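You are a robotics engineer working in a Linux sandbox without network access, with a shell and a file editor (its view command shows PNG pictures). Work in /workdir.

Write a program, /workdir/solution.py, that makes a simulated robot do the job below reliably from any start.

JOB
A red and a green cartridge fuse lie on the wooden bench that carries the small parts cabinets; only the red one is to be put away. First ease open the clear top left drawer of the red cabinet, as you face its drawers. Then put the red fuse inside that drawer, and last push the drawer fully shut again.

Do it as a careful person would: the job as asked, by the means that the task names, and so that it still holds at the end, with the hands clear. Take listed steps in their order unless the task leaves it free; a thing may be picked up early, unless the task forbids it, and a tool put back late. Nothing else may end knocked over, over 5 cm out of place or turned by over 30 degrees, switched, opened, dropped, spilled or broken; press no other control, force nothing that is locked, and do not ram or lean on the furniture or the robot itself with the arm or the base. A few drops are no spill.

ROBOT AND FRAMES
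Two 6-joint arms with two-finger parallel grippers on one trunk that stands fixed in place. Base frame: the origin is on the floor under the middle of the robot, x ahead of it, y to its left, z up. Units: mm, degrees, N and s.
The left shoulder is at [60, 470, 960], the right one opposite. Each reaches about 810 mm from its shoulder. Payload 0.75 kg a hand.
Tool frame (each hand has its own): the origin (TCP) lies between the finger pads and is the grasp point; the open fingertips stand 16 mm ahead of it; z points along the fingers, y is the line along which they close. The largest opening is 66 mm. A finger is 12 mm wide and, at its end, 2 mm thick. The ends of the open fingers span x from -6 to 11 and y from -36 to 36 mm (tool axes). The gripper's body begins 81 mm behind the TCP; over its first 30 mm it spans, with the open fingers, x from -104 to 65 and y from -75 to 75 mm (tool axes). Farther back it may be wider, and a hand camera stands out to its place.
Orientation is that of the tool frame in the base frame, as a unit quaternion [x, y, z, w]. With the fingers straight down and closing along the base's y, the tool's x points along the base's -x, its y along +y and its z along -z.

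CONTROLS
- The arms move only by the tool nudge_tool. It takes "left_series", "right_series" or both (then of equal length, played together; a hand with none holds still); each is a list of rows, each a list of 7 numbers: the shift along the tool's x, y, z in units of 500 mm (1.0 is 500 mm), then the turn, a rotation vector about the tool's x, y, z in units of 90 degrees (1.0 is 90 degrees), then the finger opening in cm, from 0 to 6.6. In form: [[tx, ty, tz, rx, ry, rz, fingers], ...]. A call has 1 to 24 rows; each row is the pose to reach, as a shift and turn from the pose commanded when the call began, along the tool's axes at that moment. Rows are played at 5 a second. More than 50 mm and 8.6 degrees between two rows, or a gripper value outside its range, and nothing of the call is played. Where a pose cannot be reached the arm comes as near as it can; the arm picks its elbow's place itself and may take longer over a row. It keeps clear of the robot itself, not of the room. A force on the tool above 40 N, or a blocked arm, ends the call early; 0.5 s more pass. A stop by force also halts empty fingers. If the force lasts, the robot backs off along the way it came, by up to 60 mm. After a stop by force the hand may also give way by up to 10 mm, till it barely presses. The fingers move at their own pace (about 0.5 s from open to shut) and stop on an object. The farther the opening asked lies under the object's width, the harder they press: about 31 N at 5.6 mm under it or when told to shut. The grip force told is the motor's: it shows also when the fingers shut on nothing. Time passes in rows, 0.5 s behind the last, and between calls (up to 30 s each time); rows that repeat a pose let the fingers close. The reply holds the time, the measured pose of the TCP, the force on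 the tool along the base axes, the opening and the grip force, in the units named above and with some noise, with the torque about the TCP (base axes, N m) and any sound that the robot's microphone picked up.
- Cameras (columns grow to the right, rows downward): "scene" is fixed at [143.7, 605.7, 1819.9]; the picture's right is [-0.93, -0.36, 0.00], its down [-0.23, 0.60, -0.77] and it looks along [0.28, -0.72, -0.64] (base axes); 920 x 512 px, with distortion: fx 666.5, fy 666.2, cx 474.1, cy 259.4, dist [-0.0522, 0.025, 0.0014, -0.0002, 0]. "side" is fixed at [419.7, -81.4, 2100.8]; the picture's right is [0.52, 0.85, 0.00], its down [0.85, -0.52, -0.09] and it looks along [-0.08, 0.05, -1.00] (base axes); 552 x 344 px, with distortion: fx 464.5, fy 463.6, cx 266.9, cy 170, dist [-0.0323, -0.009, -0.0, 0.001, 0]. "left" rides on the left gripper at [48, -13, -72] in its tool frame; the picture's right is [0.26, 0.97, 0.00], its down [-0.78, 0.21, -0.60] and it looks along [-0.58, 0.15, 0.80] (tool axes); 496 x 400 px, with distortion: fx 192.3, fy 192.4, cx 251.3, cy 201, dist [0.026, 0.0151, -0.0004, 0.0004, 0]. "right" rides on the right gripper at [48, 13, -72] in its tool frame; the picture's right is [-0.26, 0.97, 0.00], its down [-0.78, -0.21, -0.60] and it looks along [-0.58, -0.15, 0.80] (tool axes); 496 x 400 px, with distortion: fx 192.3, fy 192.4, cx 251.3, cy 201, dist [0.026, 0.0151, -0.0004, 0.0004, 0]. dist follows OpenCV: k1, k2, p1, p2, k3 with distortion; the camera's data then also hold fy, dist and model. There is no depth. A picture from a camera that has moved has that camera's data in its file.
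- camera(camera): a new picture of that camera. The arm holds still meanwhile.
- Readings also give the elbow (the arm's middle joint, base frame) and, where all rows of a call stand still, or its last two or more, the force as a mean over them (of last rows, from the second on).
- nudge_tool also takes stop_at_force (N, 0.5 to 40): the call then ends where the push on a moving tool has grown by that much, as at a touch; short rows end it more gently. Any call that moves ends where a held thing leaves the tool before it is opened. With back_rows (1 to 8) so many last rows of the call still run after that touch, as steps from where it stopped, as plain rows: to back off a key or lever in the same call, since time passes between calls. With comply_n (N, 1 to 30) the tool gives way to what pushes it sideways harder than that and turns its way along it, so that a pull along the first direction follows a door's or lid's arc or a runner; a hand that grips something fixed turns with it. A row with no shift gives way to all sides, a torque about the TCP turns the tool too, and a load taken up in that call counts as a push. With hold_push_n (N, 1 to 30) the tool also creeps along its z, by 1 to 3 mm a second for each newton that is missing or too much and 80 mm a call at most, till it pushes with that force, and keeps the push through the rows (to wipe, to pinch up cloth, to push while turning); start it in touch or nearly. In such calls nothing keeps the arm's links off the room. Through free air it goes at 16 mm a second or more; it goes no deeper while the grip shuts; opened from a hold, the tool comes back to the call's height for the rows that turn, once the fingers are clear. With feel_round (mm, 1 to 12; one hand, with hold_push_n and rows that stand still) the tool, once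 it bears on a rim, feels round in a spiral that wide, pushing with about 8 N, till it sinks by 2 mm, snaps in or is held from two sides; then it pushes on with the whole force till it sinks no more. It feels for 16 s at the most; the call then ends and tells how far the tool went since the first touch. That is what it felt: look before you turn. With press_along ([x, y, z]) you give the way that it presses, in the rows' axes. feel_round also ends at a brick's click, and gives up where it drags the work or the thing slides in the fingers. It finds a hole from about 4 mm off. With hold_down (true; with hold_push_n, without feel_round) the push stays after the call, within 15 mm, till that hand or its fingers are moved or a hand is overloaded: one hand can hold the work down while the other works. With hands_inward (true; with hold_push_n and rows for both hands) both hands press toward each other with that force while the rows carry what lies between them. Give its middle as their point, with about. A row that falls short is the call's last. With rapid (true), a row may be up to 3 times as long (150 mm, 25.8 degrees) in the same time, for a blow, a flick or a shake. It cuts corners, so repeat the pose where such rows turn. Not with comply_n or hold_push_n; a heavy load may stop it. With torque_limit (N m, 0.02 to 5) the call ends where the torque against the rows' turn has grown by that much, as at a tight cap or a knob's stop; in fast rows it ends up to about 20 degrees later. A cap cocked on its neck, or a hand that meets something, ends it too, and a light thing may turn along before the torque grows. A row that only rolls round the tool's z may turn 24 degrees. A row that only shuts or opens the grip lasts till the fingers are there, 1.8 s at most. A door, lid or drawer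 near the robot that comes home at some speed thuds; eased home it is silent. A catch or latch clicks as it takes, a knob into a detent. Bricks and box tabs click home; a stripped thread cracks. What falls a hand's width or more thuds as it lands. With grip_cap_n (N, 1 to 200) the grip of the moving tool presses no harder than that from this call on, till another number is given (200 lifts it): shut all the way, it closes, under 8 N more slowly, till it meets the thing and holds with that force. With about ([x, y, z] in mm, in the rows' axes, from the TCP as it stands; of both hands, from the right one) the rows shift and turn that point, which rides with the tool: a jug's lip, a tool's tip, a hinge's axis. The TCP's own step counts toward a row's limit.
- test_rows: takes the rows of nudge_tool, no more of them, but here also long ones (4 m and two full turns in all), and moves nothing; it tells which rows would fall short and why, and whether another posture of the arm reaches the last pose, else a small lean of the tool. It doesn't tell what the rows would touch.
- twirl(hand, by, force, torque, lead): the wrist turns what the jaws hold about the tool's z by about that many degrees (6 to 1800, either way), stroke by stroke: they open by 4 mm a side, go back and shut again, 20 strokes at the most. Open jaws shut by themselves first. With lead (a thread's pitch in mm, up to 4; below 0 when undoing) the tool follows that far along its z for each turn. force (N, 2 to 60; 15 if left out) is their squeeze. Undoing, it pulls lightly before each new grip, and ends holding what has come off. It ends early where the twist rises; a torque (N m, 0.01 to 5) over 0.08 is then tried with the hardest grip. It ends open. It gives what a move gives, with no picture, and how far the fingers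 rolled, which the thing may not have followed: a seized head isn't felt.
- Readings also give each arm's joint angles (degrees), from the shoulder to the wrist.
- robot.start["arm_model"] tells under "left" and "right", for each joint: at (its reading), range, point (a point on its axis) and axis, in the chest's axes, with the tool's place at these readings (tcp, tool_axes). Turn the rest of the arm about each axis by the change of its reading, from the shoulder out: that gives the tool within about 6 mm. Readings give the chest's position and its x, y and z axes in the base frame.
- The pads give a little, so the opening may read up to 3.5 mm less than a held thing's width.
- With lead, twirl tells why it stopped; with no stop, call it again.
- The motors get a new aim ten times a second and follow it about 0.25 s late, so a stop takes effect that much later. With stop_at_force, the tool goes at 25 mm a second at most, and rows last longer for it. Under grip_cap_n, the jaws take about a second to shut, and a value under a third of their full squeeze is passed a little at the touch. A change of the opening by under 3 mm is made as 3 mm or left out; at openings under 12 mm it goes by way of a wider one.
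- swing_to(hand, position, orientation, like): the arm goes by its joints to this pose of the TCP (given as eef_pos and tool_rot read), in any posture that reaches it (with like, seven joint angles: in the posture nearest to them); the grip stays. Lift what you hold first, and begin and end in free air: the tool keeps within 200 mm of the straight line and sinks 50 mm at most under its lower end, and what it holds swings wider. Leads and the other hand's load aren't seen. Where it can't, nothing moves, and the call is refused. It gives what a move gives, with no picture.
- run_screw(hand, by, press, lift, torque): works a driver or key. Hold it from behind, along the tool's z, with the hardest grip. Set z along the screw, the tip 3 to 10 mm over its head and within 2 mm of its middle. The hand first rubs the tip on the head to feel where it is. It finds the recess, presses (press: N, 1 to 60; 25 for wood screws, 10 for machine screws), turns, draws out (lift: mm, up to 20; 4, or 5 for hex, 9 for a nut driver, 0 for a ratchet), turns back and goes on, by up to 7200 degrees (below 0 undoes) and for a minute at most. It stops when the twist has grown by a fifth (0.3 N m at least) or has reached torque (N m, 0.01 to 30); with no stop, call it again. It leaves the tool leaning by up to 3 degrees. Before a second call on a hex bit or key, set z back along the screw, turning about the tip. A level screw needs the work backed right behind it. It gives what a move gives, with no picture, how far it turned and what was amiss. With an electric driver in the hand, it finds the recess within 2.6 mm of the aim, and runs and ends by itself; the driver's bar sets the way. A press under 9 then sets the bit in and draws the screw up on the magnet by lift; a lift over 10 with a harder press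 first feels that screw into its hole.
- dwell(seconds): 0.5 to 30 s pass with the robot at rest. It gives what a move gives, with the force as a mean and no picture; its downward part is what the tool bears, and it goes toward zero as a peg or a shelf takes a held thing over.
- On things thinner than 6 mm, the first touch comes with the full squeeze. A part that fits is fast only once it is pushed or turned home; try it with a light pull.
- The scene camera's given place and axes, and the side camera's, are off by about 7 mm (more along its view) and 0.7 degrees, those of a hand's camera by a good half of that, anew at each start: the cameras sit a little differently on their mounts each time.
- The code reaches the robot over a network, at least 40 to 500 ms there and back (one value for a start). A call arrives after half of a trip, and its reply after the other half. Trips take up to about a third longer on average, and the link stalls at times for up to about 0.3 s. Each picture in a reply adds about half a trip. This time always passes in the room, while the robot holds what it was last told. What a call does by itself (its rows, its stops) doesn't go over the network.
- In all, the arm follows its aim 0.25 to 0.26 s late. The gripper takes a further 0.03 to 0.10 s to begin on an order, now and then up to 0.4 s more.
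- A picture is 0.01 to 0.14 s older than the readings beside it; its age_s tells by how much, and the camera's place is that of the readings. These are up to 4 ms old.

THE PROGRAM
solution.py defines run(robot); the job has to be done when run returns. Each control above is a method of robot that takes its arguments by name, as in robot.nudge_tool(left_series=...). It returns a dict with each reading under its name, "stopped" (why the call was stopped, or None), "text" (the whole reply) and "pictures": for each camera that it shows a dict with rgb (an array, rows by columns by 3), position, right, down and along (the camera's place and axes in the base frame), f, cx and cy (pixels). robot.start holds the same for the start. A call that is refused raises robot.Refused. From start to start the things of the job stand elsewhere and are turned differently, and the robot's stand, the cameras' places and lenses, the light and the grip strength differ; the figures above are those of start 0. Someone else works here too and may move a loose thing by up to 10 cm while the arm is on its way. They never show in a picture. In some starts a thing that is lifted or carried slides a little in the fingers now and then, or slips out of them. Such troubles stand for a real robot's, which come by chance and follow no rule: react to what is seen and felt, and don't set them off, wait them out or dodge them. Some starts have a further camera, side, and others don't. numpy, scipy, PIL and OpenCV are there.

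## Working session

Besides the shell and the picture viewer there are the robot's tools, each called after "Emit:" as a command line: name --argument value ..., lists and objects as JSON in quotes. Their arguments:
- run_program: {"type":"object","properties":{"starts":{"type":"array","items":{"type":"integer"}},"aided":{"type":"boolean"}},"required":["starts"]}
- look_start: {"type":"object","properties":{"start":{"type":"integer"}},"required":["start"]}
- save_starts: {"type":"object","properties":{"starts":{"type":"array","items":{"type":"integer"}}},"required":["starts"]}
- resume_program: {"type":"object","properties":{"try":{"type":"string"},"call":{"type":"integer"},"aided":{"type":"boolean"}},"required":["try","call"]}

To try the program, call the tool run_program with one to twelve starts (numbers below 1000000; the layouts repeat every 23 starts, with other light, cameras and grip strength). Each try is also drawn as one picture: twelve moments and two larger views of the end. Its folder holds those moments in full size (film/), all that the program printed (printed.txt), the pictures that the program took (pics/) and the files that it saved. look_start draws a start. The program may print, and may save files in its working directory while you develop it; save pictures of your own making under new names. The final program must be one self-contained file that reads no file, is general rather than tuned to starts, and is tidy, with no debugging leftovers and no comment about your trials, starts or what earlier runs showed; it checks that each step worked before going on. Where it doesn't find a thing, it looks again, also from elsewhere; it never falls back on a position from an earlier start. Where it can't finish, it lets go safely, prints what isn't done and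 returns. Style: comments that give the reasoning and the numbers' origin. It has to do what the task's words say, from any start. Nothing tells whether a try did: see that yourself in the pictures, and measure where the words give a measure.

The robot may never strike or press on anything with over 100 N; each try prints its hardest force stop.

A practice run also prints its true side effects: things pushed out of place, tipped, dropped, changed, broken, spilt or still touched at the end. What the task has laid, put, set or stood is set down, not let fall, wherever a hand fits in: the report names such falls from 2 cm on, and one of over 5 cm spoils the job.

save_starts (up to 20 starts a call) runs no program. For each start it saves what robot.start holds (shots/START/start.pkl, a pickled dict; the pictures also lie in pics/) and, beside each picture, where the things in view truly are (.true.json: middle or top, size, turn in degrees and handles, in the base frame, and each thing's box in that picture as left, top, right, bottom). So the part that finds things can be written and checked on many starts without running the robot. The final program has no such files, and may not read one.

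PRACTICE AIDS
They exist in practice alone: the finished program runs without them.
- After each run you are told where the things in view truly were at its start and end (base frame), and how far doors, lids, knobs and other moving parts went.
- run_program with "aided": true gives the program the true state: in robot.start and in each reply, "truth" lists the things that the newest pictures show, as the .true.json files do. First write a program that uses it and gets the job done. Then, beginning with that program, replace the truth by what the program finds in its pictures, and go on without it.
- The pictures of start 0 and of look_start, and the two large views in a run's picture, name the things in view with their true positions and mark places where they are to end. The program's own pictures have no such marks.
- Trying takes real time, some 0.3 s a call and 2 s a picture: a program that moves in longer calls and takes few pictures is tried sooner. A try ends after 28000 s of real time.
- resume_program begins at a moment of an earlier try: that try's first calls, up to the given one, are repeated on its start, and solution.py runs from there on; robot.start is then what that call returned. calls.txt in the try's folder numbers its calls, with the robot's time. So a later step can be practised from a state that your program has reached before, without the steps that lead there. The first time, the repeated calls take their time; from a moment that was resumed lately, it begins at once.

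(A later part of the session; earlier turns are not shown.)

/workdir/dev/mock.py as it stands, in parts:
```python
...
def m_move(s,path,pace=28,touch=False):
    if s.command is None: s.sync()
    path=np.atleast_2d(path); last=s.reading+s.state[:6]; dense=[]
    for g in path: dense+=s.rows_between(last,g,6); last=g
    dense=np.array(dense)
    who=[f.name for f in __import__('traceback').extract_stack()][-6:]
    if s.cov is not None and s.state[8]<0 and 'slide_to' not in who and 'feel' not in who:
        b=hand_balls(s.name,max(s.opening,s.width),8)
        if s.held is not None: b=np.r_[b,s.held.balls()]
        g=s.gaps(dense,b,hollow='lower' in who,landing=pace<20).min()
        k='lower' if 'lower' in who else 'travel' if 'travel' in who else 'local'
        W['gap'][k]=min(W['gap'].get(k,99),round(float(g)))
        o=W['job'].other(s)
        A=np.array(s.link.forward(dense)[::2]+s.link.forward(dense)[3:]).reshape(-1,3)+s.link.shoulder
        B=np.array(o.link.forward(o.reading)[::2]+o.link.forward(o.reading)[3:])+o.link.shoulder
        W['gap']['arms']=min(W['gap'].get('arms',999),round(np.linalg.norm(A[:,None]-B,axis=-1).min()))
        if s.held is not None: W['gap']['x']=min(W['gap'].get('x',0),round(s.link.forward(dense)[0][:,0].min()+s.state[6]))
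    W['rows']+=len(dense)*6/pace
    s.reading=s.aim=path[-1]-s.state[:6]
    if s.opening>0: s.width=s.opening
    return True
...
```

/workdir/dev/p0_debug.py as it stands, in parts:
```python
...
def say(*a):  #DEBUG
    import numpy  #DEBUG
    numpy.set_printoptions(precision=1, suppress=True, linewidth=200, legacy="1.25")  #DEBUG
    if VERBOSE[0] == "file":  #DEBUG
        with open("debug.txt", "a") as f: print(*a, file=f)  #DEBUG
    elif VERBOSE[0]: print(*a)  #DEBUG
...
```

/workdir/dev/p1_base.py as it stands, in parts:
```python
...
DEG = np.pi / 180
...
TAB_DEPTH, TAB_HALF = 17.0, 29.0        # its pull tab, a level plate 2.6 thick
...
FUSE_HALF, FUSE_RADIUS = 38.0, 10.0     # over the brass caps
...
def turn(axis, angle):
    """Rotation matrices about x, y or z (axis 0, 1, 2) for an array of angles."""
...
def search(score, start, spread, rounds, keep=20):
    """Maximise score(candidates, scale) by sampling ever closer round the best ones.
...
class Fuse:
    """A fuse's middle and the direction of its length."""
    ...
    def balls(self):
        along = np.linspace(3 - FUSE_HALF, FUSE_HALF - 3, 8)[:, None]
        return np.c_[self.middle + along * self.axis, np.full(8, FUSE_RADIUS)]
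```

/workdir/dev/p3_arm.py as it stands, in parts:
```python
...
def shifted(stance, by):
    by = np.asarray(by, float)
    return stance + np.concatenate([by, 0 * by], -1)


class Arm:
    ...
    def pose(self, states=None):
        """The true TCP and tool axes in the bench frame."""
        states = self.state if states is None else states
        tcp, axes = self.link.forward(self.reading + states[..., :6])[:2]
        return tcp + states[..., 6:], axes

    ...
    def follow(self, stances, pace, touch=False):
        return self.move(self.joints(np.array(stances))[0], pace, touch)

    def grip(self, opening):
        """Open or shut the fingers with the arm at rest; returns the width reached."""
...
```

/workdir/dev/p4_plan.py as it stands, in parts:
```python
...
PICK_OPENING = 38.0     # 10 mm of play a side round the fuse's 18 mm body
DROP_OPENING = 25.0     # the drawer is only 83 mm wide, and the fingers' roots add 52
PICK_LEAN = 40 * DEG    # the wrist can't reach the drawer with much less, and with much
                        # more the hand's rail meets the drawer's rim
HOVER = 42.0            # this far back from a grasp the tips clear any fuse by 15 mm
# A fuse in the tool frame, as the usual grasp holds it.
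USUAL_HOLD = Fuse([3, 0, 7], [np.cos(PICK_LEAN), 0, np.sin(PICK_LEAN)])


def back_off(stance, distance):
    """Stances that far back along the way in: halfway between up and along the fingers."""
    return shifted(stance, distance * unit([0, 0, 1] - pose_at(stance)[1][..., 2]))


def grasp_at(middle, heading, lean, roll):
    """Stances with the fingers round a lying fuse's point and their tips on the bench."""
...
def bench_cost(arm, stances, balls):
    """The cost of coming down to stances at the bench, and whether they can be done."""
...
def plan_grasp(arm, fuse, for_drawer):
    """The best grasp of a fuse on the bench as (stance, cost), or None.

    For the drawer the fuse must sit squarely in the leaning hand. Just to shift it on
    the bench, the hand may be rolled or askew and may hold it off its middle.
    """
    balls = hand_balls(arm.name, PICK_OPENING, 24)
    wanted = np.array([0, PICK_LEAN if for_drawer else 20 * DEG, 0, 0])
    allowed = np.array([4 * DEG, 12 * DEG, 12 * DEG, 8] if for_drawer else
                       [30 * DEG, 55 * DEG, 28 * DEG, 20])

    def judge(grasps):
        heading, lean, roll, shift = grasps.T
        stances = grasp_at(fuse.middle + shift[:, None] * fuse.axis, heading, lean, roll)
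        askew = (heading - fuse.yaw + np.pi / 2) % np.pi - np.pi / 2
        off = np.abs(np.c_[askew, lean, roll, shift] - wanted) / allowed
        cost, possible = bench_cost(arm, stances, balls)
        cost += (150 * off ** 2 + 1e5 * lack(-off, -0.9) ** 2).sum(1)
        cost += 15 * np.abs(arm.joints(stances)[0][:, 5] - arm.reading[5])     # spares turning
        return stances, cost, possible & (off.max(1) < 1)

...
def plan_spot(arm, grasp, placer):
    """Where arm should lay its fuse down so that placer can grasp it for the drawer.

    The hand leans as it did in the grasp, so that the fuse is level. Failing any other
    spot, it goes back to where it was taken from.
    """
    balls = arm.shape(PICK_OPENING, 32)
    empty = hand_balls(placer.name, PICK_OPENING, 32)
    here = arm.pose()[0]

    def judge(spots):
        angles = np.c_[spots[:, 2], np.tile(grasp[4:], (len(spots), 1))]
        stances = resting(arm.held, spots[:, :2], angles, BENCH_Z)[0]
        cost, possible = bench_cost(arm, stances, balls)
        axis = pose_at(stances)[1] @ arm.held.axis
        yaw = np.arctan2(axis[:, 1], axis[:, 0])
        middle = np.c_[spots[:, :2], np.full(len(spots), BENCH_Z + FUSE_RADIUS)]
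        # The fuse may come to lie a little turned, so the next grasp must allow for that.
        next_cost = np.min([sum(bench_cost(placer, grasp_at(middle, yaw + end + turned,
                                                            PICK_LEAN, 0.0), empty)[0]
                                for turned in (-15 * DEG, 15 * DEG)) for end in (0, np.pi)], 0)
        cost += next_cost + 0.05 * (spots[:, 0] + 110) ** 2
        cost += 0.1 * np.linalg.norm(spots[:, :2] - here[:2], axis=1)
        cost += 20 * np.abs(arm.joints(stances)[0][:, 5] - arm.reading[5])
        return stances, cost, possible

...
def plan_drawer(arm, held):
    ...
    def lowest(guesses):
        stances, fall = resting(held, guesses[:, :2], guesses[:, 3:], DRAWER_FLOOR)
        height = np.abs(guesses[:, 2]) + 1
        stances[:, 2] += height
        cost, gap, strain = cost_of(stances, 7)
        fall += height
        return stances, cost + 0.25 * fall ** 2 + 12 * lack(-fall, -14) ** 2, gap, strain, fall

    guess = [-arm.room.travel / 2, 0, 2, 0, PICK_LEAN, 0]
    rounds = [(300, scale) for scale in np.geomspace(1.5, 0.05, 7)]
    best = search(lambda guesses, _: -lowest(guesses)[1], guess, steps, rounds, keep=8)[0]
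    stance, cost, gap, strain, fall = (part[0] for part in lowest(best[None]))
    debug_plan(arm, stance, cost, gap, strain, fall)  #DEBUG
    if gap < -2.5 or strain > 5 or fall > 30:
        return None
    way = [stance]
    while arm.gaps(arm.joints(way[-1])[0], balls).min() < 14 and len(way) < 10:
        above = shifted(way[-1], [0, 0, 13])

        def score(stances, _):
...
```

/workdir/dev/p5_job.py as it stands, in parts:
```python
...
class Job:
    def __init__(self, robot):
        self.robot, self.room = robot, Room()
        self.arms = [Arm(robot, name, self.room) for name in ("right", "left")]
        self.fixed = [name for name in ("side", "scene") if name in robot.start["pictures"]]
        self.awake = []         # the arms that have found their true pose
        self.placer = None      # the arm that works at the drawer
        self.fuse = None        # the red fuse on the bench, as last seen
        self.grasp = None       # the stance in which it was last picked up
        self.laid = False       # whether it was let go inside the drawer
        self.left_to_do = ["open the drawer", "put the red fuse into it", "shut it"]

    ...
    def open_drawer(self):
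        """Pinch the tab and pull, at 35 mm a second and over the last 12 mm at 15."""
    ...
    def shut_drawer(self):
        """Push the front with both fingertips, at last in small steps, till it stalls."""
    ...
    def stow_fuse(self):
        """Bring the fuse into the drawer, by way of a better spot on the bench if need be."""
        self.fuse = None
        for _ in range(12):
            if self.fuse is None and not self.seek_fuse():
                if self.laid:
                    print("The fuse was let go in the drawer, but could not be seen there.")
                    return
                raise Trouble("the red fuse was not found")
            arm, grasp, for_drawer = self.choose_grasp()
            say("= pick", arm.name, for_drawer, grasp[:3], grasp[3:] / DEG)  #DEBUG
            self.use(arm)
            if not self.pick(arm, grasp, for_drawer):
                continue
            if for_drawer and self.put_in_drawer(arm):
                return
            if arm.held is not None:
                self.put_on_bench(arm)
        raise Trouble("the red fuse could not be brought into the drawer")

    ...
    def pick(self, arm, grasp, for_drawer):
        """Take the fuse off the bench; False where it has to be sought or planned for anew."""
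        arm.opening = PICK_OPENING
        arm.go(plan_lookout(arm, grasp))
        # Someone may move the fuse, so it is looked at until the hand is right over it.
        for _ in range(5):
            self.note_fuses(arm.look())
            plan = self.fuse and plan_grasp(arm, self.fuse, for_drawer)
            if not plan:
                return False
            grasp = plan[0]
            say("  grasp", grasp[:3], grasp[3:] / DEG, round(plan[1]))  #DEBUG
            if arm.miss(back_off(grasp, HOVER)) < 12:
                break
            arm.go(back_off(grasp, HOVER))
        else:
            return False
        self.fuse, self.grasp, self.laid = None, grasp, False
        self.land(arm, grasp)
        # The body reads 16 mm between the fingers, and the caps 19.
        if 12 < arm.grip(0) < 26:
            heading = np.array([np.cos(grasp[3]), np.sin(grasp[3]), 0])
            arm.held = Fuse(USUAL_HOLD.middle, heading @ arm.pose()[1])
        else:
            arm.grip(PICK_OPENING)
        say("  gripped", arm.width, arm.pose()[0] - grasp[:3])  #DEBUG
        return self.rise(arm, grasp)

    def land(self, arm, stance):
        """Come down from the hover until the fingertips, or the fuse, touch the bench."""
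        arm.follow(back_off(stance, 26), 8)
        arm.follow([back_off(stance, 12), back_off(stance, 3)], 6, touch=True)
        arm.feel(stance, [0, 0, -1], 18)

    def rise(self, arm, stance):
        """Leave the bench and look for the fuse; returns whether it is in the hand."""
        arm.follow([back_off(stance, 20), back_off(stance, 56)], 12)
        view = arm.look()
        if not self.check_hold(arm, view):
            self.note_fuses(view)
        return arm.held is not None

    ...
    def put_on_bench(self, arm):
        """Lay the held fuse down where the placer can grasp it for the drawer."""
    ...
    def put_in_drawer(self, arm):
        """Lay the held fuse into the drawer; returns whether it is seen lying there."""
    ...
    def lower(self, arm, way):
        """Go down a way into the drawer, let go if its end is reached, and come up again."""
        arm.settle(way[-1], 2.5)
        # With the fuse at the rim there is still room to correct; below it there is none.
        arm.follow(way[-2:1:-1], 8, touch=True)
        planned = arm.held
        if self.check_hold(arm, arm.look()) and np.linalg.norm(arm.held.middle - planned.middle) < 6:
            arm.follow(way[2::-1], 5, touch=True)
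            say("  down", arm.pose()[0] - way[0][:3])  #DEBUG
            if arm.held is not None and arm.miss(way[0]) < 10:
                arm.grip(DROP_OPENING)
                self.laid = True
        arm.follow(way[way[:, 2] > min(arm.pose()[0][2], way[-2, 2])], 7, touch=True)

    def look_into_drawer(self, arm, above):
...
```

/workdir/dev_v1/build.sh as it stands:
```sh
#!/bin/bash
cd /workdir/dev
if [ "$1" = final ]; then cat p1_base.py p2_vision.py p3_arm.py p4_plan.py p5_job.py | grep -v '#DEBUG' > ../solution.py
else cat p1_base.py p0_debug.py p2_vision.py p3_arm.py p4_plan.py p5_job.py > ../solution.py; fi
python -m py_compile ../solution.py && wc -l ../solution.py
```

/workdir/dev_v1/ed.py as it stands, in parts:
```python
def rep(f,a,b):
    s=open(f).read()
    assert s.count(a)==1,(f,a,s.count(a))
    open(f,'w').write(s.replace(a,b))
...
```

```bash
cd /workdir/dev; cat ed.py; cat > e10.py <<'E'
from ed import *
rep('p4_plan.py','''DROP_OPENING = 25.0     # the drawer is only 83 mm wide, and the fingers' roots add 52
PICK_LEAN = 40 * DEG    # the wrist can't reach the drawer with much less, and with much
                        # more the hand's rail meets the drawer's rim
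HOVER = 42.0            # this far back from a grasp the tips clear any fuse by 15 mm
# A fuse in the tool frame, as the usual grasp holds it.
USUAL_HOLD = Fuse([3, 0, 7], [np.cos(PICK_LEAN), 0, np.sin(PICK_LEAN)])
''','''DROP_OPENING = 23.0     # the drawer is only 83 mm wide, and the fingers' roots add 52
PICK_LEAN = 38 * DEG    # the wrist can't reach the drawer with much less, and with much
                        # more the hand's rail meets the drawer's rim
PICK_AHEAD = 14.0       # a fuse held beyond its middle hangs lower when the hand leans more
HOVER = 42.0            # this far back from a grasp the tips clear any fuse by 15 mm
# A fuse in the tool frame, as the grasp for the drawer holds it.
HELD_AXIS = np.array([np.cos(PICK_LEAN), 0, np.sin(PICK_LEAN)])
USUAL_HOLD = Fuse([3, 0, 7] - PICK_AHEAD * HELD_AXIS, HELD_AXIS)
''')
rep('p4_plan.py','''    wanted = np.array([0, PICK_LEAN if for_drawer else 20 * DEG, 0, 0])
    allowed = np.array([4 * DEG, 12 * DEG, 12 * DEG, 8] if for_drawer else
                       [30 * DEG, 55 * DEG, 28 * DEG, 20])
''','''    wanted = np.array([0, PICK_LEAN, 0, PICK_AHEAD] if for_drawer else [0, 20 * DEG, 0, 0])
    allowed = np.array([4 * DEG, 12 * DEG, 12 * DEG, 6] if for_drawer else
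                       [30 * DEG, 55 * DEG, 36 * DEG, 20])
''')
rep('p4_plan.py','''        stances = grasp_at(fuse.middle + shift[:, None] * fuse.axis, heading, lean, roll)
''','''        ahead = shift * np.sign(np.cos(heading - fuse.yaw))
        stances = grasp_at(fuse.middle + ahead[:, None] * fuse.axis, heading, lean, roll)
''')
rep('p4_plan.py','''        next_cost = np.min([sum(bench_cost(placer, grasp_at(middle, yaw + end + turned,
                                                            PICK_LEAN, 0.0), empty)[0]
                                for turned in (-15 * DEG, 15 * DEG)) for end in (0, np.pi)], 0)
        cost += next_cost + 0.05 * (spots[:, 0] + 110) ** 2
''','''        cost += np.min([next_cost(middle, yaw + end - 15 * DEG) + next_cost(middle, yaw + end + 15 * DEG)
                        for end in (0, np.pi)], 0)
        cost += 0.05 * (spots[:, 0] + 110) ** 2
''')
rep('p4_plan.py','''    here = arm.pose()[0]

    def judge(spots):
''','''    here = arm.pose()[0]

    def next_cost(middle, heading):
        point = middle + PICK_AHEAD * turn(2, heading)[..., 0]
        return bench_cost(placer, grasp_at(point, heading, PICK_LEAN, 0.0), empty)[0]

    def judge(spots):
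''')
rep('p4_plan.py','''    guess = [-arm.room.travel / 2, 0, 2, 0, PICK_LEAN, 0]
    rounds = [(300, scale) for scale in np.geomspace(1.5, 0.05, 7)]
    best = search(lambda guesses, _: -lowest(guesses)[1], guess, steps, rounds, keep=8)[0]
''','''    # A search may get stuck with a finger beyond a wall, so there are three.
    rounds = [(250, scale) for scale in np.geomspace(1.2, 0.05, 7)]
    best = max((search(lambda guesses, _: -lowest(guesses)[1],
                       [-arm.room.travel / 2, 0, height, 0, lean * DEG, 0], steps, rounds, keep=8)
                for height, lean in ((2, 38), (6, 44), (10, 50))), key=lambda found: found[1])[0]
''')
rep('p5_job.py','''        self.fuse, self.grasp, self.laid = None, grasp, False
        self.land(arm, grasp)
        # The body reads 16 mm between the fingers, and the caps 19.
        if 12 < arm.grip(0) < 26:
            heading = np.array([np.cos(grasp[3]), np.sin(grasp[3]), 0])
            arm.held = Fuse(USUAL_HOLD.middle, heading @ arm.pose()[1])
''','''        fuse, self.fuse, self.grasp, self.laid = self.fuse, None, grasp, False
        self.land(arm, grasp)
        # The body reads 16 mm between the fingers, and the caps 19.
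        if 12 < arm.grip(0) < 26:
            tcp, axes = arm.pose()
            flat = axes * [1, 0, 1]     # the fingers centre and align the fuse
            arm.held = Fuse((fuse.middle - tcp) @ flat, fuse.axis @ flat)
''')
rep('p5_job.py','''            arm.follow(way[2::-1], 5, touch=True)
            say(''','''            arm.follow(way[2:0:-1], 5, touch=True)
            # A nearly straight arm may end up too low, so the last steps are measured.
            for over in (5, 2.5, 0):
                free = arm.follow(shifted(way[0], [0, 0, over]), 5, touch=True)
                if not free or arm.pose()[0][2] < way[0, 2] + 1.5:
                    break
            say(''')
rep('p5_job.py','''            if for_drawer and self.put_in_drawer(arm):
                return
            if arm.held is not None:
                self.put_on_bench(arm)
''','''            self.blocked = False
            if for_drawer and self.put_in_drawer(arm):
                return
            if arm.held is not None:
                self.put_on_bench(arm)
                if self.blocked:    # the drawer may have been pushed in unnoticed
                    self.shut_drawer()
                    self.open_drawer()
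''')
rep('p5_job.py','''        self.left_to_do =''','''        self.blocked = False    # whether the hand failed to get down into the drawer
        self.left_to_do =''')
rep('p5_job.py','''                arm.grip(DROP_OPENING)
                self.laid = True
''','''                arm.grip(DROP_OPENING)
                self.laid = True
            self.blocked = not self.laid
''')
rep('mock.py',"'feel' not in who","not ('m_feel' in who and 'shut_drawer' in who)")
E
python e10.py; python mock.py 0 23; python mock.py 240 241
```

```text
def rep(f,a,b):
    s=open(f).read()
    assert s.count(a)==1,(f,a,s.count(a))
    open(f,'w').write(s.replace(a,b))
def between(f,a,b,new):
    s=open(f).read(); i=s.index(a); j=s.index(b,i) if b else len(s)
    open(f,'w').write(s[:i]+new+s[j:])
0 0 O[540 -55] red[-120   32] -157 green[-106  236] r r(75) D4(23) travel=15 arms=436 local=14 x=-155 lower=4 eff 1 rows 335 1s 
1 1 O[540 -55] red[-104  219] 145 green[-94 302] r l(94)>r(50) D5(24) travel=15 arms=408 local=14 x=-202 lower=4 eff 1 rows 571 2s 
2 2 O[540 -55] red[-92  -7] -166 green[-100   92] r r(76) D4(23) travel=25 arms=384 local=14 x=-148 lower=4 eff 1 rows 351 1s 
3 3 O[490  -5] red[-141  178] 104 green[-99 375] r l(73)>r(44) D9(21) travel=17 arms=345 local=14 x=-188 lower=3 eff 1 rows 477 3s 
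4 4 O[490  -5] red[-150  -55] 25 green[-99 155] r r(95) D9(21) travel=16 arms=473 local=14 x=-160 lower=3 eff 1 rows 282 1s 
5 5 O[ 540 -255] red[-78 332] 77 green[-96 456] r r(44) D2(72) travel=17 arms=475 local=10 x=-127 lower=4 eff 1 rows 450 1s 
6 6 O[540 -55] red[-54 -27] 158 green[-99 135] r r(56) D5(23) travel=15 arms=463 local=5 x=-129 lower=3 eff 1 rows 347 1s 
7 7 O[540  -5] red[-146  133] 64 green[-39 283] r r(42) D14(16) travel=19 arms=302 local=14 x=-161 lower=1 eff 1 rows 364 1s 
8 8 O[490  -5] red[-146  356] 29 green[-103  405] r l(124)>r(48) D8(21) travel=15 arms=370 local=12 x=-194 lower=3 eff 1 rows 470 2s 
9 9 O[540  -5] red[-125   -1] -22 green[-105  151] r r(40) D14(16) travel=18 arms=374 local=14 x=-148 lower=2 eff 1 rows 275 1s 
10 10 O[490  -5] red[-117   30] 70 green[-107  207] r r(75) D9(21) travel=17 arms=468 local=14 x=-130 lower=3 eff 1 rows 355 1s 
11 11 O[490 -55] red[-166  224] -54 green[-90 398] r l(73)>r(49) D2(31) travel=16 arms=345 local=14 x=-189 lower=4 eff 1 rows 546 2s 
12 12 O[490  -5] red[-76  41] 11 green[-97 177] r r(51) D7(21) travel=16 arms=346 local=14 x=-160 lower=3 eff 1 rows 289 1s 
13 13 O[490  -5] red[-88 167] 170 green[-95 407] r l(95)>r(45) D8(21) travel=14 arms=347 local=14 x=-182 lower=4 eff 1 rows 476 2s 
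14 14 O[540  45] red[-59 -57] -73 green[-100  114] l l(69)>l(114) D7(22) travel=16 arms=510 local=14 x=-209 lower=4 eff 1 rows 451 2s 
15 15 O[540 -55] red[-144   27] 72 green[-104  235] r r(82) D4(23) travel=15 arms=472 local=14 x=-147 lower=4 eff 1 rows 455 1s 
16 16 O[ 540 -105] red[-100   29] 41 green[-49 270] r r(87) D2(36) travel=17 arms=384 local=14 x=-143 lower=4 eff 1 rows 352 1s 
17 17 O[590 -55] red[-126  -55] -14 green[-94 194] r r(70) D13(19) travel=18 arms=435 local=14 x=-155 lower=3 eff 1 rows 279 1s 
18 18 O[540 -55] red[-136   83] 154 green[-89 179] r r(25) D4(24) travel=25 arms=403 local=14 x=-149 lower=3 eff 1 rows 341 1s 
19 19 O[590 -55] red[-172  247] 93 green[-99 414] r l(63)>r(33) D13(19) travel=18 arms=416 local=14 x=-183 lower=3 eff 1 rows 451 2s 
20 20 O[490  -5] red[-106  -22] -1 green[-101  130] r r(69) D8(21) travel=18 arms=362 local=14 x=-148 lower=4 eff 1 rows 283 1s 
21 21 O[540 -55] red[-136 -105] -130 green[-95 109] r r(106) D4(23) travel=25 arms=481 local=14 x=-143 lower=4 eff 1 rows 461 1s 
22 22 O[540 -55] red[-44 105] 56 green[-112  243] r r(53)>r(82) D5(23) travel=12 arms=424 local=2 x=-212 lower=3 eff 1 rows 534 2s 
240 10 O[490  -5] red[-34  39] 88 green[-107  206] r  travel=30 arms=479 local=14 eff 1 rows 109 1s FAIL the red fuse lies where no hand can take it
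```

```bash
cd /workdir/dev; cat > e11.py <<'E'
from ed import *
rep('p5_job.py','''        arm.follow([back_off(stance, 20), back_off(stance, 56)], 12)
''','''        away = np.zeros(3)
        if arm.held is not None:    # a fuse from close to a cabinet must pass its tabs
            tcp, axes = arm.pose()
            foremost = tcp[0] + (arm.held.balls()[:, :3] @ axes[0]).max() + FUSE_RADIUS
            away[0] = -max(foremost + TAB_DEPTH + 8, 0)
        arm.follow([shifted(back_off(stance, distance), share * away)
                    for distance, share in ((8, 0), (24, 1), (56, 1))], 12)
''')
E
python e11.py; python mock.py 22 23;python mock.py 6 7; ./build.sh
```

```text
22 22 O[540 -55] red[-44 105] 56 green[-111  243] r r(45)>r(80) D4(23) travel=14 arms=490 local=11 x=-222 lower=4 eff 1 rows 546 2s 
6 6 O[540 -55] red[-54 -27] 158 green[-99 134] r r(56) D4(22) travel=17 arms=434 local=13 x=-146 lower=4 eff 1 rows 345 1s 
1494 ../solution.py
```

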